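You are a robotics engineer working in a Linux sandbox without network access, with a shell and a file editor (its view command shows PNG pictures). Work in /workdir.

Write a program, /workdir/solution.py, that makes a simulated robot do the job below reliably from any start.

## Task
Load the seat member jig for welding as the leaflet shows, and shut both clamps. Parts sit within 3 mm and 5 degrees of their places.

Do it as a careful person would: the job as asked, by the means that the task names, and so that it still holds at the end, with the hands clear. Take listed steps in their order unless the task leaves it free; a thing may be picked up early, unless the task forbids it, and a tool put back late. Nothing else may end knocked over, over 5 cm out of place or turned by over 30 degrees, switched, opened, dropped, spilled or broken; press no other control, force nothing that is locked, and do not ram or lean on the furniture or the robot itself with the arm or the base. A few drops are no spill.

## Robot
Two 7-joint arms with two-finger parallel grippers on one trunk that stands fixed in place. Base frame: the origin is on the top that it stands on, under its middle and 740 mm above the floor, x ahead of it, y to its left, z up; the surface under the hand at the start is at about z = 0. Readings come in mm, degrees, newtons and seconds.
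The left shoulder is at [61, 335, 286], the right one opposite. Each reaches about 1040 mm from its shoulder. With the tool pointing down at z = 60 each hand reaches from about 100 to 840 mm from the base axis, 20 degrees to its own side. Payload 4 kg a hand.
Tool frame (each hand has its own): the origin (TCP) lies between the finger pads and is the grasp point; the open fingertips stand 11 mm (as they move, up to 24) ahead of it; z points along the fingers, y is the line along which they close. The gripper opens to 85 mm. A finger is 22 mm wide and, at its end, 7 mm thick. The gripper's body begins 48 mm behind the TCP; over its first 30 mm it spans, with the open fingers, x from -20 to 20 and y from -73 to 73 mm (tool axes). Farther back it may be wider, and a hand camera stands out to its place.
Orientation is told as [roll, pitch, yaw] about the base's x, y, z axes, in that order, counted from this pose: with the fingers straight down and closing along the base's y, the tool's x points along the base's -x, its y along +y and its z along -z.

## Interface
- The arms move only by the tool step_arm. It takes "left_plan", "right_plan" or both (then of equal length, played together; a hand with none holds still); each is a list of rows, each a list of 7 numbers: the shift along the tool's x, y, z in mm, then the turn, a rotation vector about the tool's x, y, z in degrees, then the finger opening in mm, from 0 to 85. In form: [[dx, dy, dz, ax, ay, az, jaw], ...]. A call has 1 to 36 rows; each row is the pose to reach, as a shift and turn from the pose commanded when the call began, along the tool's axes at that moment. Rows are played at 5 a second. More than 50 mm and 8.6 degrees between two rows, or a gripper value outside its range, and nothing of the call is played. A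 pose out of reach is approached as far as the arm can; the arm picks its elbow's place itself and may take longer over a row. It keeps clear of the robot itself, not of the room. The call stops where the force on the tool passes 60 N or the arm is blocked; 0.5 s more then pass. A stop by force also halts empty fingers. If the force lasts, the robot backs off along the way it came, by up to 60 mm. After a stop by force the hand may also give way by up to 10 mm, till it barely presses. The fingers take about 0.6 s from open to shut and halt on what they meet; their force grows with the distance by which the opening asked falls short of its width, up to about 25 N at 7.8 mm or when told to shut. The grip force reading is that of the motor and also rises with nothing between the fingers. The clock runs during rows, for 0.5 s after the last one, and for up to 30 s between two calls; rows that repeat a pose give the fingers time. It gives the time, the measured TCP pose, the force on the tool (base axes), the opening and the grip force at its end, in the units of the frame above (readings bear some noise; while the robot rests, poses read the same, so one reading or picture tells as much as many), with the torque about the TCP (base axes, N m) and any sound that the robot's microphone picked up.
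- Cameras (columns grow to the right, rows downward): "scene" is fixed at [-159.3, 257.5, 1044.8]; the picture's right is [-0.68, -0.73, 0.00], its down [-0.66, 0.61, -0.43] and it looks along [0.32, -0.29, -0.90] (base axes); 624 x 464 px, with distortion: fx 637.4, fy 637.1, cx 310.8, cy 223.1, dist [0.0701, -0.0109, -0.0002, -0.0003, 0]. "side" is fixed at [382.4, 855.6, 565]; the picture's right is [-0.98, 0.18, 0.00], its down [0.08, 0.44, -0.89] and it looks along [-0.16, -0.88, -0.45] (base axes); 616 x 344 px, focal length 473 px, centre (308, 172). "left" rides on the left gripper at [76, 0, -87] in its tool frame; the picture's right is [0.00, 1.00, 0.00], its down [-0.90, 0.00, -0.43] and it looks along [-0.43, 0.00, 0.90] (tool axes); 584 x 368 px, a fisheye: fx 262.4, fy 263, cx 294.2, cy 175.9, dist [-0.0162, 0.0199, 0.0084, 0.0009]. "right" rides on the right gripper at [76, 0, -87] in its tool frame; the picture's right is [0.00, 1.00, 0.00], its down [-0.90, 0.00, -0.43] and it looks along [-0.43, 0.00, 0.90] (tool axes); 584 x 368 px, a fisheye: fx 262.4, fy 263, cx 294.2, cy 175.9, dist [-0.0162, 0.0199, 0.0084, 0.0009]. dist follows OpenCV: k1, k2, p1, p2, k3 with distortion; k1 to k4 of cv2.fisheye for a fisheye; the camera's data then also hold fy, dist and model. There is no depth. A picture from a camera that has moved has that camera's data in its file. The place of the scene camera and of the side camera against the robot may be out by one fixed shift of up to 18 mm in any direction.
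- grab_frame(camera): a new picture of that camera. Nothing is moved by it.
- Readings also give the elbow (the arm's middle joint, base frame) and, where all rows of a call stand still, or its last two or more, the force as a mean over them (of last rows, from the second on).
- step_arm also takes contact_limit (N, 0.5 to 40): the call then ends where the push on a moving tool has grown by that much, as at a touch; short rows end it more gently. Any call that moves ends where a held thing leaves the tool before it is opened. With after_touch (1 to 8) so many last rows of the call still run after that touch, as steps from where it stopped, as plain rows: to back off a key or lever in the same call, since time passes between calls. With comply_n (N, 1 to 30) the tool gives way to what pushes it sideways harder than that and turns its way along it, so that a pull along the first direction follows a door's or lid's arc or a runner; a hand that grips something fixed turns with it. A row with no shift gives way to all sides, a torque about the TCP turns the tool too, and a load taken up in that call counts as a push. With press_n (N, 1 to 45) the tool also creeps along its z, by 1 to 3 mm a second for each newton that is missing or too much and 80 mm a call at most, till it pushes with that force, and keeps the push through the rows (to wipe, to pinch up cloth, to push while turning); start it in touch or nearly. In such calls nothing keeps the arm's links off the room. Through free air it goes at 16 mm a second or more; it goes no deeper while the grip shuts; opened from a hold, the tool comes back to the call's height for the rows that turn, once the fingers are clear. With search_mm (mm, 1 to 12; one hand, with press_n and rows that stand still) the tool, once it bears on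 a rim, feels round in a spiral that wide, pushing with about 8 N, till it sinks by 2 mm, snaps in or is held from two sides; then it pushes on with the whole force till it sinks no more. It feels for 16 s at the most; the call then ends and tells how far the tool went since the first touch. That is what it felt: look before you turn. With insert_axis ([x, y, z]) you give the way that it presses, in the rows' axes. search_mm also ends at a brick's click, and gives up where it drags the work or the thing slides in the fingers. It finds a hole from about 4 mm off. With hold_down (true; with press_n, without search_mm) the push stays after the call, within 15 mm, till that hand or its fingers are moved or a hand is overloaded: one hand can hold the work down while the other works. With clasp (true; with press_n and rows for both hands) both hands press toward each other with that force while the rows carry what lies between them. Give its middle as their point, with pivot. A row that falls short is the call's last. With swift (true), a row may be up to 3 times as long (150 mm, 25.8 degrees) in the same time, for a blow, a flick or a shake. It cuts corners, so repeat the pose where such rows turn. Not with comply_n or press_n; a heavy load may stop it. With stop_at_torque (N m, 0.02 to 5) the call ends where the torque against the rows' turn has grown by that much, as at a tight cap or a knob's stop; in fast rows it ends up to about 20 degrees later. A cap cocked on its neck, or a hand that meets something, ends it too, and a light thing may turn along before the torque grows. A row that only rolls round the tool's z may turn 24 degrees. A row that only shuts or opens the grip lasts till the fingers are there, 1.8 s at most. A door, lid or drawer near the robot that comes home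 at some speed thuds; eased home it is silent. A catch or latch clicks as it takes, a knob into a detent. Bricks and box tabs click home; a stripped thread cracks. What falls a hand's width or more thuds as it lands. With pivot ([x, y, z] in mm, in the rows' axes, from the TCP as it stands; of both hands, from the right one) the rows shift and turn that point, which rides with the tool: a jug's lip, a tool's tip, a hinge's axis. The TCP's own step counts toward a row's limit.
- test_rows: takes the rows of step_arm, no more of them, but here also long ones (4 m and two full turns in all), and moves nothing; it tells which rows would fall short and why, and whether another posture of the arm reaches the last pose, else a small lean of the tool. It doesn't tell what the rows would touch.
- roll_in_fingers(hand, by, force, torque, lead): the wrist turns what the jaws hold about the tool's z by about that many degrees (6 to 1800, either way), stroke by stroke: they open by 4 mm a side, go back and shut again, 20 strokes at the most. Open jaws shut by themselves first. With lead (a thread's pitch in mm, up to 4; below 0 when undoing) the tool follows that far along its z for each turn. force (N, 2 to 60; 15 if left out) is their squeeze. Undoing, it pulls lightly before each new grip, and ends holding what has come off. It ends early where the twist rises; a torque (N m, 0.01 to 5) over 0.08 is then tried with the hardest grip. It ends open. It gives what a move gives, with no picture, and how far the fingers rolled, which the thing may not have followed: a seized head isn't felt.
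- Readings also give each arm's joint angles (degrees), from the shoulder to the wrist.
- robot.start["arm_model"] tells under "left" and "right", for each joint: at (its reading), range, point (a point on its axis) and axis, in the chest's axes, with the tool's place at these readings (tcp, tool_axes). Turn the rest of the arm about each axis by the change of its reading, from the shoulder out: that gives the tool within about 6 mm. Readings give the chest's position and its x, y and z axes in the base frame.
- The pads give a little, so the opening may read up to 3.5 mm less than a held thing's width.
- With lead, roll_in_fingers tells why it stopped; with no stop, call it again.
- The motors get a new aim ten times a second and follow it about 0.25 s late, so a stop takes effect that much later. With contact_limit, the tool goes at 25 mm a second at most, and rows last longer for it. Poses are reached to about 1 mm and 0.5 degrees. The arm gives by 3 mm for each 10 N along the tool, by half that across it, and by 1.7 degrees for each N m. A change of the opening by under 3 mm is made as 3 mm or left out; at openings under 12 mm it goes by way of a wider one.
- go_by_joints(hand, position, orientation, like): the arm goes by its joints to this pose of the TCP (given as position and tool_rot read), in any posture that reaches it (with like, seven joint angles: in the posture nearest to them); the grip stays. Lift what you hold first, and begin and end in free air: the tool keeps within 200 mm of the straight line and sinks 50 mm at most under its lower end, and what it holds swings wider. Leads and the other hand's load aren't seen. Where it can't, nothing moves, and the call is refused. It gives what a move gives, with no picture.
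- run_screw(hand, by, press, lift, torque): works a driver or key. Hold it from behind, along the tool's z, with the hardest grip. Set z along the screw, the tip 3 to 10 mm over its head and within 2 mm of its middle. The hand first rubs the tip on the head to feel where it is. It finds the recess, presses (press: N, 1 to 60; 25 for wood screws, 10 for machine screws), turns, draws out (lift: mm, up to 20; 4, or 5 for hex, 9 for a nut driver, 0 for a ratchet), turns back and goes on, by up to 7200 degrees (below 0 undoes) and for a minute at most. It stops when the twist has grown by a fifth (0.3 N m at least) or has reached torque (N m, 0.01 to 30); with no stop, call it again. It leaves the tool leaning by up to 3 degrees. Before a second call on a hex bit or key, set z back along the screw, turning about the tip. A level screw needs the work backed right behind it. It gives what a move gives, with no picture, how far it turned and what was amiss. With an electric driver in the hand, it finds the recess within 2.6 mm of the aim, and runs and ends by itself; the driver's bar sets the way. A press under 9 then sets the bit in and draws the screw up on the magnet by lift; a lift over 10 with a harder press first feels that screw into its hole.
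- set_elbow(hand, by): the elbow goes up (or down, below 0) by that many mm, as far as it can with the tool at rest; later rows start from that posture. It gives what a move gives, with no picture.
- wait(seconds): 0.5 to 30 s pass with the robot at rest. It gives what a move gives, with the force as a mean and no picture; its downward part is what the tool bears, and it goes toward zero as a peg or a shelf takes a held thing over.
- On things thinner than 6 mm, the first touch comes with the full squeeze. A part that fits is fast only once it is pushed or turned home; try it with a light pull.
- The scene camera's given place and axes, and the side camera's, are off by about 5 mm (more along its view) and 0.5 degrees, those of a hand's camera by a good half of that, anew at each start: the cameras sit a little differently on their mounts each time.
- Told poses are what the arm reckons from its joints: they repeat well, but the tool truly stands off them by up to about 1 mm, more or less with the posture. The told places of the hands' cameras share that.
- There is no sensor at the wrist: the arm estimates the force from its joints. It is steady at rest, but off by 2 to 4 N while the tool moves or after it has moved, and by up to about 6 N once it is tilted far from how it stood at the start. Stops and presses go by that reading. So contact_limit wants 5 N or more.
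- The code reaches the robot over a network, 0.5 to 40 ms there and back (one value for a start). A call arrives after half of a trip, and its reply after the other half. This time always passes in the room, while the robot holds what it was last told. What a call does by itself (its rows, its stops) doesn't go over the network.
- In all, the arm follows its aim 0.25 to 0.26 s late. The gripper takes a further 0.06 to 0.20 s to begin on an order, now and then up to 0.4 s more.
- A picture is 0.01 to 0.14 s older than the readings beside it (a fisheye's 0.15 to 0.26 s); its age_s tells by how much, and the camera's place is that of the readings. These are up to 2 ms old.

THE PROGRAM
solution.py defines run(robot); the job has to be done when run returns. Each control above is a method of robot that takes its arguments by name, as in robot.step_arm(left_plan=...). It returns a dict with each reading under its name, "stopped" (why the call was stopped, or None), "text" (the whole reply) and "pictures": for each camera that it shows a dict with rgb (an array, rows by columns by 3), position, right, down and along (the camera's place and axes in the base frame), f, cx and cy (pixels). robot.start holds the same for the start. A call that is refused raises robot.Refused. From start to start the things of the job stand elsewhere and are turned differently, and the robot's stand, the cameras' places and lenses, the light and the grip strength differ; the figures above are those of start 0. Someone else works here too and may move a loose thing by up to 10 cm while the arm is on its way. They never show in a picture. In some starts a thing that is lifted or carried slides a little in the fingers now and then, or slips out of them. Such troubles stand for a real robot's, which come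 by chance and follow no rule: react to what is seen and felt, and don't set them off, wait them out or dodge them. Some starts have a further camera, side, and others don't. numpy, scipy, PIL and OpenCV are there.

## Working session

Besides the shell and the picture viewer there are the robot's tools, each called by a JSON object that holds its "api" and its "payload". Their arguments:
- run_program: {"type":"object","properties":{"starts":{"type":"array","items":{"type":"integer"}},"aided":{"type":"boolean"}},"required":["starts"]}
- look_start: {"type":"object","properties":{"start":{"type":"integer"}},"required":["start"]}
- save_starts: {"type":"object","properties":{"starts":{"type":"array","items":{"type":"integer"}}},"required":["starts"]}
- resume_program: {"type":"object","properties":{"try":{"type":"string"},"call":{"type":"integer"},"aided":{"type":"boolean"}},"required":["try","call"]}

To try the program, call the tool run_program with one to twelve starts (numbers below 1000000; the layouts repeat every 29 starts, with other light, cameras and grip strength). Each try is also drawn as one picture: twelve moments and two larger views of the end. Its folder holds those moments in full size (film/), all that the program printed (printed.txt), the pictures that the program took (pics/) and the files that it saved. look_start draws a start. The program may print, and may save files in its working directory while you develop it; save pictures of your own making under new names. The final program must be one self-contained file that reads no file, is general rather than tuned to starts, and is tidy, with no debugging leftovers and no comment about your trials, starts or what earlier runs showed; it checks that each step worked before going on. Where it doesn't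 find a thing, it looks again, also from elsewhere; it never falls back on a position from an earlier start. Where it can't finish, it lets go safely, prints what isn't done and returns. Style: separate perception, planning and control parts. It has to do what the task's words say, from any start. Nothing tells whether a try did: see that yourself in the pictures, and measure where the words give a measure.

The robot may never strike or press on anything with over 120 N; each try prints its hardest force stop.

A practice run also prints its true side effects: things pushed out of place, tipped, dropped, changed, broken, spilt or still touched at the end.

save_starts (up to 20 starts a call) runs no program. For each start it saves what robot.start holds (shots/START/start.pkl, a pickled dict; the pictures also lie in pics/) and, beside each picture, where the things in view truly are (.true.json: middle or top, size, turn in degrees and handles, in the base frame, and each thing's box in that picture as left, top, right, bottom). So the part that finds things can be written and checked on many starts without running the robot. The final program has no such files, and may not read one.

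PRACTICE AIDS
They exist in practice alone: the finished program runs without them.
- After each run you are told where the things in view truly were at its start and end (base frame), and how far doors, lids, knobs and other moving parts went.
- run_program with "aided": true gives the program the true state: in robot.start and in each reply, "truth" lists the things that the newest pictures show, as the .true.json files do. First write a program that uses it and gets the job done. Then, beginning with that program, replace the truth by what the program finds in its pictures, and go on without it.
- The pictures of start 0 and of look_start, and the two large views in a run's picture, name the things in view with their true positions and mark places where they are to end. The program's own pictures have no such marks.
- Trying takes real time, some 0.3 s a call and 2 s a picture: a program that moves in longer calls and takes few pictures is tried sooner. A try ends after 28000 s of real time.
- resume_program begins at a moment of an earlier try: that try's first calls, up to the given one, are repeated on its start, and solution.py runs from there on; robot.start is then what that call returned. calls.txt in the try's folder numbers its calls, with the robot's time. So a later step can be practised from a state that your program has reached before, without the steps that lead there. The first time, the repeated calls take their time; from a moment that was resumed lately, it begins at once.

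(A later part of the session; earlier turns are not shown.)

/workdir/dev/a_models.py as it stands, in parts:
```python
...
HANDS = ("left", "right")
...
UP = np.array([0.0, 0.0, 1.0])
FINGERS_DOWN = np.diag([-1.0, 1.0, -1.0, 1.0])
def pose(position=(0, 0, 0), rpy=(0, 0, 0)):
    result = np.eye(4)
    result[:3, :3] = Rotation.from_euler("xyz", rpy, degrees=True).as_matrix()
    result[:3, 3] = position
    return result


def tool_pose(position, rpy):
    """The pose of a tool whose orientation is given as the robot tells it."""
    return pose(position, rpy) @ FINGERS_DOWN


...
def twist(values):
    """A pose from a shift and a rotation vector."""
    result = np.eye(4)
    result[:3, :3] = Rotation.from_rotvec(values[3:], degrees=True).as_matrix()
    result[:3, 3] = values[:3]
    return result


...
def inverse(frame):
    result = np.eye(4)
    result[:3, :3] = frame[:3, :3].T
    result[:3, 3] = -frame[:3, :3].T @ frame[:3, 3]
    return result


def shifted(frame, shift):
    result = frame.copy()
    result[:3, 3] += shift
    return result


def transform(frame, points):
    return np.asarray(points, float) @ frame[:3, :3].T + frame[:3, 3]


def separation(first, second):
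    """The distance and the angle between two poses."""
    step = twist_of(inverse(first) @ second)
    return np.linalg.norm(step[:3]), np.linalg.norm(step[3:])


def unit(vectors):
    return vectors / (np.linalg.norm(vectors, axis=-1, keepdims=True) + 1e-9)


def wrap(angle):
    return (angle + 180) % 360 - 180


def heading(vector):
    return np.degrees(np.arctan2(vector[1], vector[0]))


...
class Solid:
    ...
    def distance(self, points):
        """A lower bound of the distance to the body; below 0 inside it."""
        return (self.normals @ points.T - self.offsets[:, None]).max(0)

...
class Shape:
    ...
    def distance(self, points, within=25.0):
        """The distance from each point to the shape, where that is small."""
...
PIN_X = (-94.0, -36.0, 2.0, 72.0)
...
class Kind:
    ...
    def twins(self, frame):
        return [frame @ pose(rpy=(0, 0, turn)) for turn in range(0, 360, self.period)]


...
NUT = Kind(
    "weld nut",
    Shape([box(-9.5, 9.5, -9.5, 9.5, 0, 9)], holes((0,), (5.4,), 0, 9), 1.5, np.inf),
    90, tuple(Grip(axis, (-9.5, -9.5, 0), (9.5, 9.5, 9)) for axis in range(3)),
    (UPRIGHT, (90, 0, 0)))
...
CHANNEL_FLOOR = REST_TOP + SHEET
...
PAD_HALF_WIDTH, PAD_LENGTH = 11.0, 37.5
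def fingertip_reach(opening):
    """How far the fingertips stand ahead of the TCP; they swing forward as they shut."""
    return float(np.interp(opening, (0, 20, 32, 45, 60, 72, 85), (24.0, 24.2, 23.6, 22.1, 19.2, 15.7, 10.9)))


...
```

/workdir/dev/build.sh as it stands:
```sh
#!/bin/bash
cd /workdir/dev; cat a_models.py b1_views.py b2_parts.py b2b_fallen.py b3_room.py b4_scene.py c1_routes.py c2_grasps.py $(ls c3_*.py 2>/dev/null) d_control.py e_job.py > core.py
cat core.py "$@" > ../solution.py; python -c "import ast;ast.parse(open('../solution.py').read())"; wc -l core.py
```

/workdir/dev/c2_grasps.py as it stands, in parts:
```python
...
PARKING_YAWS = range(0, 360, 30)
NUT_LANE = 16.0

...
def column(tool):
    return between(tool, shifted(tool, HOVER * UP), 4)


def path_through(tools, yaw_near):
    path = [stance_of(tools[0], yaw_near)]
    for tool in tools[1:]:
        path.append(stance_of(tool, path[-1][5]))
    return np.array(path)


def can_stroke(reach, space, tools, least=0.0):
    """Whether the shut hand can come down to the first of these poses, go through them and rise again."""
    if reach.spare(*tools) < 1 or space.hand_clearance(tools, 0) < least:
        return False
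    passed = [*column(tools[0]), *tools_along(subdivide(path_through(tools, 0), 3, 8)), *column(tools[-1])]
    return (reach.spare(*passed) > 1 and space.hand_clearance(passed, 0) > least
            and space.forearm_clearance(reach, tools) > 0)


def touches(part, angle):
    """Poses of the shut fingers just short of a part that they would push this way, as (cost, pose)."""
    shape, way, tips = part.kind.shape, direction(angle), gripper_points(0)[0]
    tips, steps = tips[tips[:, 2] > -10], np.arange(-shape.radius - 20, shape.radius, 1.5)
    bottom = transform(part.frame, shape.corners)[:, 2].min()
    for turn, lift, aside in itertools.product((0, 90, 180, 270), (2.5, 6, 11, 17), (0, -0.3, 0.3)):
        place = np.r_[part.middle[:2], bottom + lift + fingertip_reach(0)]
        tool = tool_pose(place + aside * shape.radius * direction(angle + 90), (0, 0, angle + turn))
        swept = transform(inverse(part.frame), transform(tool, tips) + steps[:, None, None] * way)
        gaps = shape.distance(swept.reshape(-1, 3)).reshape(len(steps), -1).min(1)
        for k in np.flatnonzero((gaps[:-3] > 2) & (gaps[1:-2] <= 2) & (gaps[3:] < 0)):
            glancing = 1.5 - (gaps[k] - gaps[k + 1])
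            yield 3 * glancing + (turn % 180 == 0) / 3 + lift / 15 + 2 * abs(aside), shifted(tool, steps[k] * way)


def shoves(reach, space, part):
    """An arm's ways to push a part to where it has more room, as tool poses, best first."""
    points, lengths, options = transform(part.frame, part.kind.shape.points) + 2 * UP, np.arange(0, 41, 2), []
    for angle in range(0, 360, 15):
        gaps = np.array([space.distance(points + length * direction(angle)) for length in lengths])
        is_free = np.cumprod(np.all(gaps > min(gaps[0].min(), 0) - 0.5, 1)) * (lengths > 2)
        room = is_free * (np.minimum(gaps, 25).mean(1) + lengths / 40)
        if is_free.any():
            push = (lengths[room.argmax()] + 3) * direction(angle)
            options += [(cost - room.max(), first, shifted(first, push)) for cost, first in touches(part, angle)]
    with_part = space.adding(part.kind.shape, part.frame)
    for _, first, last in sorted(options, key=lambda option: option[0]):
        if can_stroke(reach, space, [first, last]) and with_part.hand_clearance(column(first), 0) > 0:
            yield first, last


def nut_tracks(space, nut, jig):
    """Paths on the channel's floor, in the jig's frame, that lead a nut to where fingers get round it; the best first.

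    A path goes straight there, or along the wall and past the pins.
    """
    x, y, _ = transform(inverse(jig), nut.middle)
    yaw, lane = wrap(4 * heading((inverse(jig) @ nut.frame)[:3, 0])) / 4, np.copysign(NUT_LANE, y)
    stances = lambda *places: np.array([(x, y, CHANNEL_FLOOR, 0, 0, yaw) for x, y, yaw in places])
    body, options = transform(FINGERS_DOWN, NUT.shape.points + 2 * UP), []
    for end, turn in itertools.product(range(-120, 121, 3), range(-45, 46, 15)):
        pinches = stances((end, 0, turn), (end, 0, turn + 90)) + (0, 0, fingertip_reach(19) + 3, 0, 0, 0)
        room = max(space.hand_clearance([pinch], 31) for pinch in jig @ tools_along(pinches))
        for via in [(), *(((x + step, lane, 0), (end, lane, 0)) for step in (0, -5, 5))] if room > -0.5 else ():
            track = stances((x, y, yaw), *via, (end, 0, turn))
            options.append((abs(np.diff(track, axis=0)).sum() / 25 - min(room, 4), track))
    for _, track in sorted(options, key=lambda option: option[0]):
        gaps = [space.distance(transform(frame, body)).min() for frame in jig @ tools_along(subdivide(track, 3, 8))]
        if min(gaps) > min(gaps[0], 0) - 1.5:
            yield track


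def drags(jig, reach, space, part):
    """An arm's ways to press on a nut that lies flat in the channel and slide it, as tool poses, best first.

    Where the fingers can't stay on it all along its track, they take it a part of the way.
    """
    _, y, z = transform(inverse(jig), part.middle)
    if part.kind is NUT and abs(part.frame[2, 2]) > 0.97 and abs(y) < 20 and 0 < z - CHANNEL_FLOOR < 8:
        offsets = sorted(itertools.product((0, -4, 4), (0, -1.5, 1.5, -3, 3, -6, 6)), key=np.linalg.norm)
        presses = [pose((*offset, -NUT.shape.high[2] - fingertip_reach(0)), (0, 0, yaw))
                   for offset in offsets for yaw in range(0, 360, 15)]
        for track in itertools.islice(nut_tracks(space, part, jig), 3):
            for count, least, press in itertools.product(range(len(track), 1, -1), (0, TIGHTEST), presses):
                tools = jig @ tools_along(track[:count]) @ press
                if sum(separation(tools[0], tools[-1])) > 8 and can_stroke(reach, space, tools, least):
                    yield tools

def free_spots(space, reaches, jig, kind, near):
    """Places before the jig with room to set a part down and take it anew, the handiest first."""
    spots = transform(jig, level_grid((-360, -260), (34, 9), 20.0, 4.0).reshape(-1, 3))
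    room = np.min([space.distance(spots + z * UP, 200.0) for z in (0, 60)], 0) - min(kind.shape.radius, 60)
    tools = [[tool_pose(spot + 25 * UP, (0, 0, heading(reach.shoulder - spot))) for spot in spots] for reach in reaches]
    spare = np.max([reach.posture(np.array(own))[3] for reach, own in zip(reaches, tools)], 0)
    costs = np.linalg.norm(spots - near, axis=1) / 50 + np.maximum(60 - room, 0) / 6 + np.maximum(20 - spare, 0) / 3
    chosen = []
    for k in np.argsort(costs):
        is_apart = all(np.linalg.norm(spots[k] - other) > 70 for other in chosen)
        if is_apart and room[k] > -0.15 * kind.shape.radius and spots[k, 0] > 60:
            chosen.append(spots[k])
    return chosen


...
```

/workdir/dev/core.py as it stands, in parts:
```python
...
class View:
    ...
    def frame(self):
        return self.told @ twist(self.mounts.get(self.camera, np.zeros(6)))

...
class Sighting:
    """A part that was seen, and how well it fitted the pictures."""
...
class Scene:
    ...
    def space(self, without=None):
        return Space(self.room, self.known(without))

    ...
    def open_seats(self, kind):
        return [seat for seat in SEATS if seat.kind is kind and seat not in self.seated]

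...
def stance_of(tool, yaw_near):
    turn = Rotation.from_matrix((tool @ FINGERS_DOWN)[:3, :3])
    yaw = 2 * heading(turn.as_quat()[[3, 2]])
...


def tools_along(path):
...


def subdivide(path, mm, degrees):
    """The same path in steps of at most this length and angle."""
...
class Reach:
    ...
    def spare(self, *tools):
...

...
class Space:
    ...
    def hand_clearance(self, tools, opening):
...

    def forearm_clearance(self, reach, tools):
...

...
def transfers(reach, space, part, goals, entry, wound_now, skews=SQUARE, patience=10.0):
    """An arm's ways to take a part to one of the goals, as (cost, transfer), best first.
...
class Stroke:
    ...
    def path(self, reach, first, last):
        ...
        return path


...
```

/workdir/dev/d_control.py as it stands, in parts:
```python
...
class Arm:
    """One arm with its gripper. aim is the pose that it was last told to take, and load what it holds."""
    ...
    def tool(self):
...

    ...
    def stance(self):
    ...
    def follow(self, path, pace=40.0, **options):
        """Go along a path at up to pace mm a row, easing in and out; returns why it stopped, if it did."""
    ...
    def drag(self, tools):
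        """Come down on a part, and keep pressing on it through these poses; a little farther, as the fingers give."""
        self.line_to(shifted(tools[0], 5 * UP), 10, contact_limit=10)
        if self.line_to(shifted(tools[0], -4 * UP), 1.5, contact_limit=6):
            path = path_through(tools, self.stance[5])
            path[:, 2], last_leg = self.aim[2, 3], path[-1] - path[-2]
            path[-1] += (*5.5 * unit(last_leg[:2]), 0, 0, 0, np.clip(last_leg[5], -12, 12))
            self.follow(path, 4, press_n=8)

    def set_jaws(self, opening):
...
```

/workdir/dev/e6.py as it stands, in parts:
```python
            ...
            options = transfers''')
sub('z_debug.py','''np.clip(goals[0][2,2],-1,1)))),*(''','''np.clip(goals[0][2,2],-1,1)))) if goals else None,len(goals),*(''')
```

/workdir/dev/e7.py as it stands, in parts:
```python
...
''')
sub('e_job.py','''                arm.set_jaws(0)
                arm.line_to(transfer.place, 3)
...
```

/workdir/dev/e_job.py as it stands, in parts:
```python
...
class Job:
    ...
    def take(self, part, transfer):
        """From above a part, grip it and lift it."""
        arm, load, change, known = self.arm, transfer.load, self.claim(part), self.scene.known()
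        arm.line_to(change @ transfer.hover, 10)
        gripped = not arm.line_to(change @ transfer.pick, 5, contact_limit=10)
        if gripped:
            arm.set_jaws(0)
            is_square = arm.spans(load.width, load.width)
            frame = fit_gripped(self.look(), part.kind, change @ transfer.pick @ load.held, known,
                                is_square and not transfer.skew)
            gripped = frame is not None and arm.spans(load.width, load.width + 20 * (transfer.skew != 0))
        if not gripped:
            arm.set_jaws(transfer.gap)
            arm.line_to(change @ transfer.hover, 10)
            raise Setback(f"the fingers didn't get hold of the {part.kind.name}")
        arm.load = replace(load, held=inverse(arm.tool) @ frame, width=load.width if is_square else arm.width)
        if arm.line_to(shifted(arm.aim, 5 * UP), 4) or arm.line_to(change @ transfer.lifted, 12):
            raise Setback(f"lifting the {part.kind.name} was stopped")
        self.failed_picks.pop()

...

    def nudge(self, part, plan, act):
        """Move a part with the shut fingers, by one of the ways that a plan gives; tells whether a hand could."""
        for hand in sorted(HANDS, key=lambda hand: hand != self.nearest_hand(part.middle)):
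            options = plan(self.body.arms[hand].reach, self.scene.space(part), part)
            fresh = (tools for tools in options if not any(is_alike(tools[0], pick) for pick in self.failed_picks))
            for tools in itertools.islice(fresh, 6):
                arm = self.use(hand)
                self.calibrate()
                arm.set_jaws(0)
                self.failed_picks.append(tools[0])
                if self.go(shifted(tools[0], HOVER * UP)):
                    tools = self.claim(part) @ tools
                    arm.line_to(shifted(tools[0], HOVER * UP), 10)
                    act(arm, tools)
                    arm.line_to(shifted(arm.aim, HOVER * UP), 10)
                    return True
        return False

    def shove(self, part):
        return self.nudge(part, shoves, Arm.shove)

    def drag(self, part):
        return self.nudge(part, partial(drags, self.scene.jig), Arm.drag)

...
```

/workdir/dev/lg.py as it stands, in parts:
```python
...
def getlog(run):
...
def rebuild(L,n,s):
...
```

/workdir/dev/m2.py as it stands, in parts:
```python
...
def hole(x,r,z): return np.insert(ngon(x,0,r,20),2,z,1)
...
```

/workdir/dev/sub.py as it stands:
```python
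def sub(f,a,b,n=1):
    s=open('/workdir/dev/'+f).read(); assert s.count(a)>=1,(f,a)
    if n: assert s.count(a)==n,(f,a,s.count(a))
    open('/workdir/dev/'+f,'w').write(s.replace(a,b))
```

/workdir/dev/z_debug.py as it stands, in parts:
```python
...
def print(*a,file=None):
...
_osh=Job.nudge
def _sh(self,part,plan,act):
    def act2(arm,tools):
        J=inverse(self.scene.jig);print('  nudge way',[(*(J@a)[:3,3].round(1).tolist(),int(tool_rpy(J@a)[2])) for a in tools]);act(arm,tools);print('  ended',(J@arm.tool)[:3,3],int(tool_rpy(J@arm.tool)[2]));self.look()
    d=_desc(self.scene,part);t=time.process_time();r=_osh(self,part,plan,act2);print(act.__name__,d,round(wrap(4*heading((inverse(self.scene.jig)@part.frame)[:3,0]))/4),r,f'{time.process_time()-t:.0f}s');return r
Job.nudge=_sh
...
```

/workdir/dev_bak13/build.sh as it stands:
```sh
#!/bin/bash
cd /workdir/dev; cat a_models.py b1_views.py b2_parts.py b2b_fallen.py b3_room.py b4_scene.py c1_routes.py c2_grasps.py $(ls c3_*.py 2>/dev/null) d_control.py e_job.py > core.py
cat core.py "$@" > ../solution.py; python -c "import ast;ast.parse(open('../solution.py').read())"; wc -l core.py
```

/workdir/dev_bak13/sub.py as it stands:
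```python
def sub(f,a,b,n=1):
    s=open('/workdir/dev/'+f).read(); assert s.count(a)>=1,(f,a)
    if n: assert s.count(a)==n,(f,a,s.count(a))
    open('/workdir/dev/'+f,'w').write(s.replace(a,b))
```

{"api": "run_program", "payload": {"starts": [140,145], "aided": true}}

```text
start 140: the program ran to its end; ended at 2352 s after 1048 calls; force stops 0; side effects: none; picture: runs/036_start140/film.png
truly, at the start (base frame, mm): pressed channel middle [158.0, -102.0, 8.0], turned -93.0 degrees; dark angle bracket middle [76.0, 99.0, 21.0], turned 158.0 degrees; gold bridge bracket middle [192.0, -393.0, 13.0], turned -114.0 degrees; large weld nut middle [336.0, 190.0, 5.0], turned -123.0 degrees; large weld nut middle [198.0, 263.0, 5.0], turned -104.0 degrees; leaflet middle [492.0, -81.0, 133.0], turned -95.0 degrees; red hold-down clamp middle [285.0, 110.0, 74.0], turned to 95.0 degrees (shut 0.0, open 95.0); yellow hold-down clamp middle [285.0, -309.0, 75.0], turned to 95.0 degrees (shut 0.0, open 95.0)
truly, at the end (base frame, mm): pressed channel middle [285.0, -100.0, 44.0], turned -90.0 degrees; dark angle bracket middle [76.0, 99.0, 21.0], turned 158.0 degrees; gold bridge bracket middle [192.0, -393.0, 13.0], turned -114.0 degrees; large weld nut middle [285.0, -103.0, 43.0], turned 0.0 degrees; large weld nut middle [284.0, -64.0, 43.0], turned -90.0 degrees; red hold-down clamp middle [285.0, 110.0, 74.0], turned to 95.0 degrees (shut 0.0, open 95.0); leaflet middle [492.0, -81.0, 133.0], turned -95.0 degrees; yellow hold-down clamp middle [285.0, -309.0, 75.0], turned to 95.0 degrees (shut 0.0, open 95.0)
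truly, parts that move: red hold-down clamp turns from 0 (shut) to 95 (open) degrees: 95 at the start, 95 to 95 on the way, 95 at the end; yellow hold-down clamp turns from 0 (shut) to 95 (open) degrees: 95 at the start, 95 to 95 on the way, 95 at the end
INJECTED drop of weld nut at [-65.  -3. 121.]
drag ('weld ', 0, [-58.0, -11.0, 43.0], 0.8) 0 True 3s
drag ('weld ', 0, [-58.0, -9.0, 44.0], 0.81) -1 True 3s
drag ('weld ', 0, [-58.0, -9.0, 44.0], 0.79) -1 True 3s
drag ('weld ', 0, [-58.0, -9.0, 44.0], 0.74) -1 True 3s
drag ('weld ', 0, [-58.0, -9.0, 44.0], 0.79) -1 True 3s
drag ('weld ', 0, [-58.0, -8.0, 44.0], 0.78) -1 True 3s
drag ('weld ', 0, [-58.0, -8.0, 44.0], 0.83) 0 True 3s
INJECTED drop of weld nut at [-17.  -6. 118.]
the weld nut has shifted too far in the fingers
practice ends here
Not done: loading the angle bracket, loading the bridge bracket, shutting the red clamp, shutting the yellow clamp
cpu 917 longest 22

start 145: the program ran to its end; ended at 2076 s after 890 calls; force stops 0; side effects: none; picture: runs/036_start145/film.png
truly, at the start (base frame, mm): pressed channel middle [169.0, 20.0, 8.0], turned -89.0 degrees; dark angle bracket middle [269.0, 265.0, 21.0], turned -87.0 degrees; gold bridge bracket middle [76.0, -158.0, 13.0], turned -73.0 degrees; large weld nut middle [293.0, 199.0, 5.0], turned 75.0 degrees; large weld nut middle [133.0, 249.0, 5.0], turned 32.0 degrees; leaflet middle [495.0, 5.0, 133.0], turned -91.0 degrees; red hold-down clamp middle [285.0, 160.0, 74.0], turned to 95.0 degrees (shut 0.0, open 95.0); leaflet middle [464.0, 590.0, 133.0], turned -90.0 degrees; red scrap tray middle [205.0, 440.0, 14.0], turned -90.0 degrees; yellow hold-down clamp middle [285.0, -259.0, 75.0], turned to 95.0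 degrees (shut 0.0, open 95.0); copper crown middle [85.0, 490.0, 11.0], turned -90.0 degrees
truly, at the end (base frame, mm): pressed channel middle [285.0, -50.0, 44.0], turned -90.0 degrees; dark angle bracket middle [185.0, 250.0, 21.0], turned -60.0 degrees; gold bridge bracket middle [76.0, -158.0, 13.0], turned -73.0 degrees; large weld nut middle [285.0, -14.0, 43.0], turned -180.0 degrees; large weld nut middle [285.0, -52.0, 43.0], turned 86.0 degrees; red hold-down clamp middle [285.0, 160.0, 74.0], turned to 95.0 degrees (shut 0.0, open 95.0); leaflet middle [495.0, 5.0, 133.0], turned -91.0 degrees; yellow hold-down clamp middle [285.0, -259.0, 75.0], turned to 95.0 degrees (shut 0.0, open 95.0); white pin middle [91.0, 666.0, 35.0], turned -90.0 degrees; blue pin middle [91.0, 714.0, 35.0], turned -90.0 degrees; thin green pin middle [91.0, 762.0, 35.0], turned -90.0 degrees; leaflet middle [464.0, 590.0, 133.0], turned -90.0 degrees; red scrap tray middle [205.0, 440.0, 14.0], turned -90.0 degrees
truly, parts that move: red hold-down clamp turns from 0 (shut) to 95 (open) degrees: 95 at the start, 95 to 95 on the way, 95 at the end; yellow hold-down clamp turns from 0 (shut) to 95 (open) degrees: 95 at the start, 95 to 95 on the way, 95 at the end
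INJECTED drop of weld nut at [-73.  -7. 120.]
drag ('weld ', 0, [-72.0, -12.0, 43.0], 0.78) -11 True 2s
drag ('weld ', 0, [-72.0, -10.0, 43.0], 0.72) -12 True 2s
drag ('weld ', 0, [-249.0, 7.0, 4.0], 0.54) -15 False 0s
shove ('weld ', 0, [-249.0, 7.0, 4.0], 0.54) -15 False 2s
drag ('weld ', 0, [-249.0, 7.0, 5.0], 0.72) -16 False 0s
shove ('weld ', 0, [-249.0, 7.0, 5.0], 0.72) -16 False 2s
INJECTED drop of weld nut at [-20.   7. 120.]
drag ('weld ', 0, [-19.0, 7.0, 43.0], 0.72) -10 True 6s
drag ('weld ', 0, [-25.0, 14.0, 43.0], 0.76) -1 True 5s
practice ends here
Not done: loading the angle bracket, loading the bridge bracket, shutting the red clamp, shutting the yellow clamp
cpu 905 longest 24
```

```bash
cd /workdir; cp -r dev dev_bak14; grep -n "def gripper_solids" -A26 dev/a_models.py; cat > dev/t81.py <<'E'
import sys;sys.path.insert(0,'/workdir/dev')
from lg import *
L=getlog('035_start140');sc,R=rebuild(L,81,140);J=sc.jig
part=[p for p in sc.loose if p.kind is NUT][0];sp=sc.space(part);seat=sc.open_seats(NUT)[0]
for x in list(range(-112,-18,6))+list(range(24,115,9)):
    row=[]
    for y in (-16.3,16.3):
        room=sp.hand_clearance([J@tool_pose((x,np.sign(y)*14,CHANNEL_FLOOR+fingertip_reach(19)+3),(0,0,90))],31)
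        p=Sighting(NUT,J@pose((x,y,CHANNEL_FLOOR)),1)
        c=[next(transfers(R[h],sp,p,NUT.twins(J@seat.place),seat.entry,0.0,patience=1.0),(None,))[0] for h in HANDS]
        row.append((round(room,1),[k and round(float(k),1) for k in c]))
    print(x,row,flush=True)
E
python dev/t81.py
```

```text
379:def gripper_solids(opening):
380-    """The gripper in the tool's frame, as pairs of a solid and the clearance that it should keep."""
381-    tip, inner = fingertip_reach(opening), opening / 2
382-    elbow_y, elbow_z = np.interp(opening, (0, 45, 85), (62, 67, 70)), np.interp(opening, (0, 45, 85), (-60, -73, -86))
383-    solids = [(box(-20, 20, -42, 42, -102, -48), 4.0), (box(-54, -30, -20, 20, -122, -81), 6.0),
384-              (box(62, 102, -18, 18, -118, -80), 6.0), (box(30, 84, -48, 48, -175, -145), 8.0),
385-              (prism(circle(0, 45, 8), 2, -310, -100), 8.0)]
386-    for side in (-1, 1):
387-        link = np.array([(inner + 2, tip - 39), (inner + 14, tip - 38), (inner + 31, tip - 44),
388-                         (elbow_y, elbow_z), (38, -95), (min(inner + 2, 15), -75)])
389-        solids += [(box(-11, 11, side * inner, side * (inner + 7.5), tip - PAD_LENGTH, tip), 1.0),
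390-                   (box(-8, 8, side * (inner + 7), side * (inner + 12.5), tip - 39, tip - 5.7), 0.5),
391-                   (prism(link * (side, 1), 0, -18, 18), 3.0)]
392-    return solids
393-
394-
395-@lru_cache(maxsize=None)
396-def gripper_shape(opening):
397-    return Shape([solid for solid, _ in gripper_solids(opening)], spacing=50.0)
-112 [(-4.6, [None, None]), (-4.6, [13.8, 13.9])]
-106 [(-1.8, [None, None]), (-1.8, [17.9, 17.9])]
-100 [(-4.2, [None, None]), (-4.2, [None, None])]
-94 [(-5.0, [15.3, 16.5]), (-5.0, [17.1, 17.1])]
-88 [(-1.7, [18.7, 18.8]), (-1.7, [None, None])]
-82 [(-1.3, [16.7, 16.7]), (-1.3, [18.0, 18.1])]
-76 [(-2.7, [16.6, 16.7]), (-2.7, [14.0, 14.1])]
-70 [(-2.7, [16.6, 16.6]), (-2.7, [14.0, 14.1])]
-64 [(-0.3, [15.0, 15.0]), (-0.3, [14.1, 14.1])]
-58 [(-2.7, [16.6, 16.6]), (-2.7, [14.1, 14.1])]
-52 [(-2.9, [16.6, 16.6]), (-2.9, [15.2, 15.4])]
-46 [(0.1, [16.6, 16.7]), (-0.1, [19.6, 19.7])]
-40 [(0.7, [11.6, 11.6]), (-0.1, [13.6, 13.6])]
-34 [(-0.2, [12.2, 12.4]), (-0.2, [13.6, 13.6])]
-28 [(-3.6, [25.7, 25.8]), (-3.3, [20.5, 22.7])]
-22 [(-4.6, [25.7, 25.7]), (-4.6, [17.4, 17.4])]
24 [(-4.6, [None, None]), (-4.6, [None, None])]
33 [(-2.4, [19.9, 22.0]), (-2.9, [None, None])]
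42 [(-2.8, [12.3, 15.8]), (-2.8, [15.1, 16.0])]
51 [(-2.4, [18.8, 21.5]), (-2.4, [None, None])]
60 [(-1.3, [18.7, 21.8]), (-1.3, [None, None])]
69 [(0.7, [10.4, 14.4]), (-0.2, [13.1, 15.3])]
78 [(0.7, [14.5, 19.3]), (-0.2, [20.0, 26.2])]
87 [(-2.9, [20.6, 24.7]), (-2.9, [None, None])]
96 [(-5.0, [None, None]), (-5.0, [None, None])]
105 [(-1.8, [15.8, None]), (-1.8, [21.7, None])]
114 [(-4.6, [13.8, None]), (-4.6, [24.3, None])]
```

```bash
cd /workdir; cat > /tmp/ed5.py <<'E'
import re
p='/workdir/dev/c2_grasps.py';s=open(p).read()
a=s.index('def nut_tracks');b=s.index('def free_spots')
s=s[:a]+'''def nut_tracks(space, nut, jig):
    """Paths in the jig's frame, the shortest first, on which a nut can slide to the channel's wall and along it.

    They end beside a pin, where fingers get round the nut.
    """
    x, y, _ = transform(inverse(jig), nut.middle)
    yaw, body = wrap(4 * heading((inverse(jig) @ nut.frame)[:3, 0])) / 4, NUT.shape.points + 2 * UP
    tracks = [np.array([(x, y, CHANNEL_FLOOR, 0, 0, yaw), (x + step, lane, CHANNEL_FLOOR, 0, 0, 0),
                        (end, lane, CHANNEL_FLOOR, 0, 0, 0)])
              for step, lane, end in itertools.product((0, -5, 5), (-NUT_LANE, NUT_LANE), PIN_X)]
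    for track in sorted(tracks, key=lambda track: abs(np.diff(track, axis=0)).sum()):
        frames = jig @ tools_along(subdivide(track, 3, 8)) @ FINGERS_DOWN
        gaps = [space.distance(transform(frame, body)).min() for frame in frames]
        if min(gaps) > min(gaps[0], 0) - 2.5:
            yield track[:, :3]


def drags(jig, reach, space, part):
    """An arm's ways to slide a nut that lies flat in the channel, as tool poses, best first.

    The shut fingers lean, so that one corner of their tip dips into the nut's hole.
    """
    _, y, z = transform(inverse(jig), part.middle)
    if part.kind is NUT and abs(part.frame[2, 2]) > 0.97 and abs(y) < 20 and 0 < z - CHANNEL_FLOOR < 8:
        hooks = [tool_pose((NUT.shape.high[2] - 2) * UP, (0, 0, yaw)) @ twist((0, 0, 0, lean * side, -lean * end, 0))
                 @ pose((-end * PAD_HALF_WIDTH, -side * PAD_THICKNESS, -fingertip_reach(0)))
                 for lean, yaw, end, side in itertools.product((15, 10), range(0, 360, 20), (-1, 1), (-1, 1))]
        tracks = list(itertools.islice(nut_tracks(space, part, jig), 4))
        for count, track, hook in itertools.product((3, 2), tracks, hooks):
            tools = np.array([jig @ shifted(hook, place) for place in track[:count]])
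            if separation(tools[0], tools[-1])[0] > 4 and can_stroke(reach, space, tools):
                yield tools


'''+s[b:]
s=s.replace('NUT_LANE = 16.0','NUT_LANE = 17.5')
s=s.replace('def can_stroke(reach, space, tools, least=0.0):','def can_stroke(reach, space, tools):').replace('space.hand_clearance(tools, 0) < least:','space.hand_clearance(tools, 0) < 0:').replace('space.hand_clearance(passed, 0) > least','space.hand_clearance(passed, 0) > 0')
open(p,'w').write(s)
import sys;sys.path.insert(0,'/workdir/dev')
from sub import sub
sub('d_control.py','''        """Come down on a part, and keep pressing on it through these poses; a little farther, as the fingers give."""''','''        """Come down on a part, and keep pressing on it through these poses."""''',1)
sub('d_control.py','''            path[:, 2], last_leg = self.aim[2, 3], path[-1] - path[-2]
            path[-1] += (*5.5 * unit(last_leg[:2]), 0, 0, 0, np.clip(last_leg[5], -12, 12))
            self.follow(path, 4, press_n=8)
''','''            path[:, 2] = self.aim[2, 3]
            self.follow(path, 4, press_n=8)
''',1)
E
python /tmp/ed5.py; grep -n "PAD_HALF_WIDTH" dev/a_models.py; grep -n "path_through" dev/*.py | grep -v "core\|t[0-9]"; cat dev/t67.py
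```

```text
370:PAD_HALF_WIDTH, PAD_LENGTH = 11.0, 37.5
dev/c2_grasps.py:217:def path_through(tools, yaw_near):
dev/c2_grasps.py:228:    passed = [*column(tools[0]), *tools_along(subdivide(path_through(tools, 0), 3, 8)), *column(tools[-1])]
dev/d_control.py:176:            path = path_through(tools, self.stance[5])
from lg import *
L=getlog('033_start132');sc,reaches=rebuild(L,40,132);del L
seated0={s:(Sighting(NUT,sc.jig@s.place,1) if s.kind is NUT else v) for s,v in sc.seated.items()};J=inverse(sc.jig);rng=np.random.default_rng(int(sys.argv[1]))
others=[p for p in sc.loose if not(p.kind is NUT and p.middle[2]>30)]
d=lambda f:(*transform(J@f,NUT.shape.middle).round()[:2].tolist(),round(wrap(4*heading((J@f)[:3,0]))/4))
def grippable(sp,p):
    return any(next(transfers(r,sp,p,NUT.twins(sc.jig@sc.open_seats(NUT)[0].place),19,0.0,patience=2),None) for r in reaches.values())
for case in range(int(sys.argv[2])):
    two=case%4!=3
    sc.seated={s:v for s,v in seated0.items() if two or s.kind is not NUT};sc.loose=list(others);sp=sc.space()
    while 1:
        f=sc.jig@pose((rng.uniform(*map(float,sys.argv[3:5])),rng.uniform(-17,17),CHANNEL_FLOOR),(0,0,rng.uniform(0,90)))
        if sp.distance(transform(f,NUT.shape.points+1*UP)).min()>-0.1 and np.min([np.hypot(*(transform(J@f,(0,0,0))[:2]-(x,0))) for x in PIN_X])>10: break
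    out=[];t=time.process_time()
    for k in range(5):
        p=Sighting(NUT,f,1);out.append(d(f))
        if grippable(sp,p): out.append('OK');break
        T=next(itertools.chain(*(drags(sc.jig,r,sp,p) for r in reaches.values())),None)
        if T is None: out.append('STUCK');break
        f=T[-1]@inverse(T[0])@f@pose((*rng.normal(0,.5,2),0),(0,0,rng.normal(0,2)))
    print(two,out,round(time.process_time()-t),flush=True)
```

```bash
cd /workdir; cat > /tmp/ed6.py <<'E'
import sys;sys.path.insert(0,'/workdir/dev')
from sub import sub
p='/workdir/dev/c2_grasps.py';s=open(p).read()
a=s.index('def path_through');b=s.index('def can_stroke')
open(p,'w').write(s[:a]+s[b:])
sub('c2_grasps.py','''    passed = [*column(tools[0]), *tools_along(subdivide(path_through(tools, 0), 3, 8)), *column(tools[-1])]
''','''    path = subdivide(np.array([stance_of(tool, 0) for tool in tools]), 3, 360)
    passed = [*column(tools[0]), *tools_along(path), *column(tools[-1])]
''',1)
sub('d_control.py','''            path = path_through(tools, self.stance[5])
            path[:, 2] = self.aim[2, 3]
            self.follow(path, 4, press_n=8)
''','''            self.follow(np.array([np.r_[tool[:2, 3], self.stance[2:]] for tool in tools]), 4, press_n=8)
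''',1)
sub('a_models.py','PAD_HALF_WIDTH, PAD_LENGTH = 11.0, 37.5','PAD_HALF_WIDTH, PAD_LENGTH, PAD_THICKNESS = 11.0, 37.5, 7.5',1)
sub('a_models.py','side * (inner + 7.5), tip - PAD_LENGTH','side * (inner + PAD_THICKNESS), tip - PAD_LENGTH',1)
E
python /tmp/ed6.py; grep -n "def shifted" -A4 dev/a_models.py;  grep -n "def twist(" -A6 dev/a_models.py; grep -n "def tool_pose" -A4 dev/a_models.py
sed -i 's/f=T\[-1\]@inverse(T\[0\])@f@pose.*/assert abs(transform(J,np.array([transform(T[0],gripper_points(0)[0])[:,2].min()]*3))[2]-45.5)<1.5;out.append(len(T));e=transform(J@T[-1]@inverse(T[0])@f,(0,0,0));f=sc.jig@pose((e[0]+rng.normal(0,2),np.clip(e[1],-16.3,16.3),CHANNEL_FLOOR),(0,0,rng.normal(0,2)))/' dev/t67.py
cd dev; export OMP_NUM_THREADS=1 OPENBLAS_NUM_THREADS=1; (timeout 500 python t67.py 1 24 -110 -10 > /tmp/o1 2>&1 & sleep 4; timeout 500 python t67.py 2 24 -30 115 > /tmp/o2 2>&1; wait); cat /tmp/o1 /tmp/o2
```

```text
68:def shifted(frame, shift):
69-    result = frame.copy()
70-    result[:3, 3] += shift
71-    return result
72-
49:def twist(values):
50-    """A pose from a shift and a rotation vector."""
51-    result = np.eye(4)
52-    result[:3, :3] = Rotation.from_rotvec(values[3:], degrees=True).as_matrix()
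53-    result[:3, 3] = values[:3]
54-    return result
55-
40:def tool_pose(position, rpy):
41-    """The pose of a tool whose orientation is given as the robot tells it."""
42-    return pose(position, rpy) @ FINGERS_DOWN
43-
44-
True [(-107.0, 9.0, -42), 2, (-109.0, 16.0, 0), 'OK'] 3
True [(-70.0, -10.0, 24), 2, (-70.0, -16.0, -1), 'OK'] 3
True [(-49.0, 14.0, 4), 2, (-45.0, 16.0, -3), 2, (-49.0, 16.0, 0), 'OK'] 9
False [(-63.0, -8.0, 1), 2, (-62.0, -16.0, -2), 2, (-59.0, -16.0, 0), 'OK'] 7
True [(-27.0, 13.0, -31), 2, (-26.0, 16.0, 0), 'OK'] 2
True [(-78.0, 7.0, 16), 2, (-78.0, 16.0, 0), 'OK'] 2
True [(-47.0, 11.0, 31), 'OK'] 0
False [(-56.0, -10.0, 0), 2, (-52.0, -16.0, 0), 'OK'] 4
True [(-68.0, 6.0, 41), 'OK'] 0
True [(-51.0, 12.0, -25), 2, (-56.0, 16.0, 1), 'OK'] 3
True [(-73.0, -13.0, 18), 2, (-72.0, -16.0, -2), 2, (-78.0, -16.0, -1), 'OK'] 6
False [(-13.0, 9.0, -19), 2, (-13.0, 16.0, -2), 2, (-9.0, 16.0, -2), 2, (-4.0, 16.0, -2), 'STUCK'] 12
True [(-61.0, -10.0, 12), 2, (-61.0, -16.0, 1), 'OK'] 3
True [(-80.0, 9.0, -43), 2, (-80.0, 16.0, -2), 2, (-83.0, 16.0, -1), 2, (-80.0, 16.0, -2), 2, (-86.0, 16.0, 3), 2] 14
True [(-58.0, -6.0, 36), 'OK'] 0
False [(-16.0, -10.0, -1), 2, (-15.0, -16.0, -1), 2, (-11.0, -16.0, 0), 'OK'] 8
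True [(-72.0, 0.0, 2), 2, (-75.0, 16.0, 2), 2, (-81.0, 16.0, -2), 2, (-85.0, 16.0, 3), 2, (-79.0, 16.0, 0), 'OK'] 12
True [(-62.0, -13.0, 20), 2, (-60.0, -16.0, 0), 'OK'] 3
True [(-57.0, 4.0, 3), 2, (-58.0, 16.0, 0), 'OK'] 3
False [(-53.0, -12.0, -4), 2, (-54.0, -16.0, 0), 'OK'] 4
True [(-108.0, -13.0, 32), 2, (-109.0, -16.0, -2), 2, (-104.0, -16.0, 0), 2, (-99.0, -16.0, -3), 'OK'] 9
True [(-64.0, 13.0, 28), 2, (-64.0, 16.0, -2), 'OK'] 3
True [(-104.0, -14.0, -3), 2, (-99.0, -16.0, -3), 'OK'] 5
False [(-17.0, 4.0, 11), 2, (-19.0, 16.0, -1), 'OK'] 4
True [(33.0, 6.0, 38), 'OK'] 1
True [(27.0, -11.0, 31), 2, (27.0, -16.0, 1), 'OK'] 3
True [(38.0, 7.0, 10), 'OK'] 0
False [(-15.0, -10.0, -10), 2, (-13.0, -16.0, 1), 2, (-7.0, -16.0, 1), 'OK'] 6
True [(45.0, 3.0, -12), 2, (44.0, 16.0, 0), 'OK'] 3
True [(59.0, 11.0, 45), 2, (58.0, 16.0, 2), 2, (62.0, 16.0, 3), 2, (54.0, 16.0, 2), 2, (61.0, 16.0, -3), 2] 14
True [(90.0, -13.0, 5), 2, (92.0, -16.0, -2), 2, (90.0, -16.0, -1), 'OK'] 8
False [(26.0, -5.0, -43), 'OK'] 0
True [(34.0, -7.0, -35), 'OK'] 1
True [(-21.0, -10.0, -39), 2, (-22.0, -16.0, 4), 2, (-29.0, -16.0, 2), 2, (-26.0, -16.0, 1), 2, (-35.0, -16.0, 2), 'OK'] 9
True [(26.0, -2.0, -18), 2, (28.0, -16.0, -1), 'OK'] 3
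False [(58.0, 16.0, 4), 2, (63.0, 16.0, 1), 2, (60.0, 16.0, -2), 2, (66.0, 16.0, -1), 'STUCK'] 13
True [(38.0, 11.0, 11), 'OK'] 1
True [(45.0, 6.0, 44), 'OK'] 1
True [(102.0, 8.0, -11), 2, (100.0, 16.0, 2), 'OK'] 4
False [(-20.0, 11.0, -3), 2, (-20.0, 16.0, 0), 'OK'] 7
True [(111.0, -5.0, -30), 'OK'] 1
True [(113.0, 16.0, -1), 'OK'] 2
True [(60.0, -12.0, 23), 'STUCK'] 4
False [(89.0, -1.0, 25), 2, (91.0, -16.0, 0), 'OK'] 3
True [(83.0, 11.0, 31), 2, (81.0, 16.0, -1), 2, (85.0, 16.0, 0), 'OK'] 6
True [(34.0, -9.0, -10), 2, (35.0, -16.0, -1), 'OK'] 4
True [(103.0, -1.0, -31), 2, (104.0, -16.0, -2), 'OK'] 3
False [(36.0, 8.0, -40), 'OK'] 0
```

```bash
cd /workdir; python - <<'E'
import sys;sys.path.insert(0,'/workdir/dev')
from sub import sub
sub('c2_grasps.py','''twist((0, 0, 0, lean * side, -lean * end, 0))''','''twist((0, 0, 0, lean * side, -15 * end, 0))''',1)
sub('c2_grasps.py','itertools.product((15, 10), range(0, 360, 20), (-1, 1), (-1, 1))','itertools.product((20, 35, 48), range(0, 360, 15), (-1, 1), (-1, 1))',1)
E
cd dev; sed -i 's/out.append(len(T));/out.append([len(T),round(np.degrees(np.arccos(-T[0][2,2])))]);/' t67.py; export OMP_NUM_THREADS=1 OPENBLAS_NUM_THREADS=1; (timeout 500 python t67.py 1 20 -110 -10 > /tmp/o1 2>&1 & sleep 4; timeout 500 python t67.py 2 20 -30 115 > /tmp/o2 2>&1; wait); cat /tmp/o1 /tmp/o2
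```

```text
True [(-107.0, 9.0, -42), [2, 25], (-109.0, 16.0, 0), 'OK'] 3
True [(-70.0, -10.0, 24), [2, 25], (-70.0, -16.0, -1), 'OK'] 4
True [(-49.0, 14.0, 4), [2, 25], (-45.0, 16.0, -3), [2, 25], (-39.0, 16.0, 0), 'OK'] 10
False [(-63.0, -8.0, 1), [2, 25], (-62.0, -16.0, -2), [2, 25], (-59.0, -16.0, 0), 'OK'] 8
True [(-27.0, 13.0, -31), [2, 50], (-26.0, 16.0, 0), 'OK'] 3
True [(-78.0, 7.0, 16), [2, 25], (-78.0, -16.0, 0), 'OK'] 4
True [(-47.0, 11.0, 31), 'OK'] 0
False [(-56.0, -10.0, 0), [2, 25], (-52.0, -16.0, 0), 'OK'] 6
True [(-68.0, 6.0, 41), 'OK'] 0
True [(-51.0, 12.0, -25), [2, 25], (-56.0, 16.0, 1), 'OK'] 3
True [(-73.0, -13.0, 18), [2, 25], (-72.0, -16.0, -2), [2, 25], (-78.0, -16.0, -1), 'OK'] 7
False [(-13.0, 9.0, -19), [2, 25], (-13.0, 16.0, -2), [2, 25], (-9.0, 16.0, -2), [2, 25], (-4.0, 16.0, -2), [2, 25], (-11.0, 16.0, 3), [2, 25]] 18
True [(-57.0, -12.0, -3), [2, 25], (-56.0, -16.0, -1), [2, 25], (-53.0, -16.0, -2), [2, 25], (-49.0, -16.0, 3), [2, 25], (-46.0, -16.0, 0), 'OK'] 21
True [(-58.0, -6.0, 36), 'OK'] 1
True [(-72.0, -4.0, -45), 'OK'] 0
False [(-81.0, 8.0, 40), [2, 25], (-74.0, -16.0, 1), [2, 25], (-78.0, -16.0, -2), [2, 38], (-78.0, -16.0, 2), [2, 25], (-85.0, -16.0, -2), [2, 38]] 21
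True [(-73.0, -1.0, 11), [2, 25], (-76.0, -16.0, 2), [2, 25], (-81.0, -16.0, 1), [2, 38], (-88.0, -16.0, 4), [2, 50], (-79.0, -16.0, -2), [2, 38]] 19
True [(-56.0, 9.0, -42), [2, 25], (-57.0, 16.0, 0), 'OK'] 4
True [(-59.0, -12.0, -25), [2, 25], (-60.0, -16.0, 0), 'OK'] 4
False [(-56.0, -2.0, -4), [2, 25], (-56.0, -16.0, 1), 'OK'] 4
True [(33.0, 6.0, 38), 'OK'] 1
True [(27.0, -11.0, 31), [3, 38], (2.0, -16.0, 1), 'STUCK'] 6
True [(38.0, 7.0, 10), 'OK'] 0
False [(-15.0, -10.0, -10), [2, 25], (-13.0, -16.0, 1), [3, 38], (2.0, -16.0, 1), 'OK'] 5
True [(45.0, 3.0, -12), [2, 25], (44.0, 16.0, 0), 'OK'] 4
True [(59.0, 11.0, 45), [2, 25], (58.0, 16.0, 2), [2, 25], (62.0, 16.0, 3), [2, 25], (54.0, 16.0, 2), [2, 25], (61.0, 16.0, -3), [2, 25]] 19
True [(90.0, -13.0, 5), [2, 25], (92.0, -16.0, -2), [2, 25], (90.0, -16.0, -1), 'OK'] 10
False [(26.0, -5.0, -43), 'OK'] 0
True [(34.0, -7.0, -35), 'OK'] 1
True [(-21.0, -10.0, -39), [3, 50], (-37.0, -16.0, 4), 'OK'] 2
True [(101.0, 12.0, -19), [2, 25], (101.0, 16.0, -2), 'OK'] 4
False [(59.0, -14.0, 23), [2, 25], (63.0, -16.0, 0), [2, 25], (57.0, -16.0, 1), [2, 25], (64.0, -16.0, -1), [2, 25], (58.0, -16.0, -1), [2, 25]] 22
True [(98.0, 2.0, -26), [2, 25], (96.0, 16.0, 1), 'OK'] 4
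True [(101.0, 6.0, 18), [2, 25], (102.0, 16.0, -1), 'OK'] 4
True [(89.0, -13.0, -3), [2, 25], (87.0, -16.0, 3), [2, 25], (81.0, -16.0, 2), [2, 25], (83.0, -16.0, 1), [2, 25], (77.0, -16.0, -1), 'OK'] 21
False [(45.0, 6.0, 44), 'OK'] 1
True [(102.0, 8.0, -11), [2, 25], (100.0, 16.0, 2), 'OK'] 4
True [(-20.0, 11.0, -3), [2, 38], (-20.0, 16.0, 0), 'OK'] 6
True [(111.0, -5.0, -30), 'OK'] 1
False [(113.0, 16.0, -1), 'OK'] 2
```

```bash
cd /workdir; python - <<'E'
import sys;sys.path.insert(0,'/workdir/dev')
from sub import sub
p='/workdir/dev/c2_grasps.py';s=open(p).read()
a=s.index('def can_stroke');b=s.index('def touches')
s=s[:a]+'''def can_stroke(reach, space, tools, opening):
    """Whether a hand can come down to the first of these poses, shift through them and rise again."""
    if reach.spare(*tools) < 1 or space.hand_clearance(tools, opening) < 0:
        return False
    path = subdivide(np.array([stance_of(tool, 0) for tool in tools]), 3, 360)
    passed = [*column(tools[0]), *tools_along(path), *column(tools[-1])]
    return (reach.spare(*passed) > 1 and space.hand_clearance(passed, opening) > 0
            and space.forearm_clearance(reach, tools) > 0)


'''+s[b:]
a=s.index('def drags');b=s.index('def free_spots')
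s=s[:a]+'''def drags(jig, reach, space, part):
    """An arm's ways to slide a nut that lies flat in the channel, as tool poses, best first.

    The hand leans, so that a corner of one fingertip dips into the nut's hole.
    """
    _, y, z = transform(inverse(jig), part.middle)
    if part.kind is NUT and abs(part.frame[2, 2]) > 0.97 and abs(y) < 20 and 0 < z - CHANNEL_FLOOR < 8:
        finger, tip = (HOOK_GAP + PAD_THICKNESS) / 2, fingertip_reach(HOOK_GAP)
        hooks = [tool_pose((NUT.shape.high[2] - 2.5) * UP, (0, tilt, yaw))
                 @ pose((np.copysign(PAD_HALF_WIDTH, tilt), side * finger, -tip))
                 for tilt, yaw, side in itertools.product((20, -20, 32, -32), range(0, 360, 15), (-1, 1))]
        tracks = list(itertools.islice(nut_tracks(space, part, jig), 6))
        for count, track, hook in itertools.product((3, 2), tracks, hooks):
            tools = np.array([jig @ shifted(hook, place) for place in track[:count]])
            if separation(tools[0], tools[-1])[0] > 4 and can_stroke(reach, space, tools, HOOK_GAP):
                yield tools


'''+s[b:]
s=s.replace('NUT_LANE = 17.5','NUT_LANE, HOOK_GAP = 17.5, 40.0').replace('can_stroke(reach, space, [first, last])','can_stroke(reach, space, [first, last], 0)')
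open(p,'w').write(s)
sub('e_job.py','''    def nudge(self, part, plan, act):
        """Move a part with the shut fingers, by''','''    def nudge(self, part, plan, act, opening):
        """Move a part without gripping it, by''',1)
sub('e_job.py','''                arm.set_jaws(0)
                self.failed_picks''','''                arm.set_jaws(opening)
                self.failed_picks''',1)
sub('e_job.py','shoves, Arm.shove)','shoves, Arm.shove, 0)',1)
sub('e_job.py','self.scene.jig), Arm.drag)','self.scene.jig), Arm.drag, HOOK_GAP)',1)
sub('z_debug.py','def _sh(self,part,plan,act):','def _sh(self,part,plan,act,op):',1)
sub('z_debug.py','_osh(self,part,plan,act2)','_osh(self,part,plan,act2,op)',1)
E
cd dev; sed -i 's/gripper_points(0)\[0\]/gripper_points(40)[0]/' t67.py; export OMP_NUM_THREADS=1 OPENBLAS_NUM_THREADS=1; (timeout 500 python t67.py 1 20 -110 -10 > /tmp/o1 2>&1 & sleep 4; timeout 500 python t67.py 2 20 -30 115 > /tmp/o2 2>&1; wait); cat /tmp/o1 /tmp/o2
```

```text
True [(-107.0, 9.0, -42), [3, 32], (-95.0, 16.0, 0), 'OK'] 2
True [(-70.0, -10.0, 24), [3, 20], (-94.0, -16.0, -1), 'OK'] 1
True [(-49.0, 14.0, 4), [3, 32], (-37.0, 16.0, -3), 'OK'] 5
False [(-59.0, 0.0, -22), [3, 32], (-37.0, 16.0, 1), 'OK'] 2
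True [(-63.0, -8.0, 1), [3, 20], (-35.0, -16.0, -2), 'OK'] 2
True [(-68.0, 3.0, 2), [3, 32], (-92.0, 16.0, -1), 'OK'] 2
True [(-27.0, 13.0, -31), [3, 32], (-34.0, 16.0, 0), 'OK'] 2
False [(-78.0, 7.0, 16), [3, 20], (-93.0, -16.0, 0), 'OK'] 5
True [(-47.0, 11.0, 31), 'OK'] 1
True [(-56.0, -10.0, 0), [3, 20], (-32.0, -16.0, 0), 'OK'] 5
True [(-68.0, 6.0, 41), 'OK'] 0
False [(-51.0, 12.0, -25), [3, 32], (-41.0, 16.0, 1), 'OK'] 2
True [(-73.0, -13.0, 18), [3, 20], (-93.0, -16.0, -2), 'OK'] 2
True [(-79.0, 3.0, -3), [3, 20], (-95.0, -16.0, 1), 'OK'] 7
True [(-61.0, -10.0, 12), [3, 20], (-36.0, -16.0, 1), 'OK'] 2
False [(-80.0, 9.0, -43), 'STUCK'] 7
True [(-80.0, 12.0, 11), [3, 32], (-90.0, 16.0, -2), 'OK'] 4
True [(-71.0, -9.0, -14), [3, 20], (-94.0, -16.0, -4), 'OK'] 1
True [(-79.0, -4.0, -5), [3, 20], (-93.0, -16.0, 4), 'OK'] 7
False [(-72.0, -4.0, -45), 'OK'] 0
True [(33.0, 6.0, 38), 'OK'] 1
True [(27.0, -11.0, 31), [3, 20], (2.0, -16.0, 1), [3, 20], (-35.0, -16.0, -2), 'OK'] 5
True [(104.0, -1.0, -28), [3, 20], (69.0, 16.0, -3), 'OK'] 4
False [(93.0, 5.0, 37), [2, 20], (93.0, 16.0, 2), [3, 20], (70.0, 16.0, -1), 'OK'] 6
True [(99.0, 4.0, -15), [2, 20], (97.0, 16.0, -1), 'OK'] 4
True [(36.0, 14.0, -15), 'OK'] 2
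True [(90.0, -13.0, 5), [2, 20], (92.0, -16.0, -2), [3, 20], (75.0, -16.0, -1), 'OK'] 9
False [(26.0, -5.0, -43), 'OK'] 0
True [(34.0, -7.0, -35), 'OK'] 1
True [(-21.0, -10.0, -39), [3, 20], (-37.0, -16.0, 4), 'OK'] 1
True [(101.0, 12.0, -19), [3, 20], (72.0, 16.0, -2), 'OK'] 2
False [(59.0, -14.0, 23), [3, 20], (71.0, -16.0, 0), 'OK'] 2
True [(35.0, 10.0, -16), 'OK'] 1
True [(49.0, 10.0, 37), [3, 20], (69.0, 16.0, -1), 'OK'] 1
True [(98.0, 2.0, -26), [2, 20], (96.0, 16.0, 1), 'OK'] 4
False [(101.0, 6.0, 18), [2, 20], (102.0, 16.0, -1), 'OK'] 4
True [(89.0, -13.0, -3), [3, 32], (70.0, -16.0, 3), 'OK'] 4
True [(45.0, 6.0, 44), 'OK'] 1
True [(102.0, 8.0, -11), [3, 20], (69.0, 16.0, 2), 'OK'] 2
False [(-20.0, 11.0, -3), [3, 32], (-36.0, 16.0, 0), 'OK'] 5
```

```bash
cd /workdir; dev/build.sh; awk 'length>120' solution.py; dev/build.sh z_debug.py z_inject2.py
```

```text
2625 core.py
2625 core.py
```

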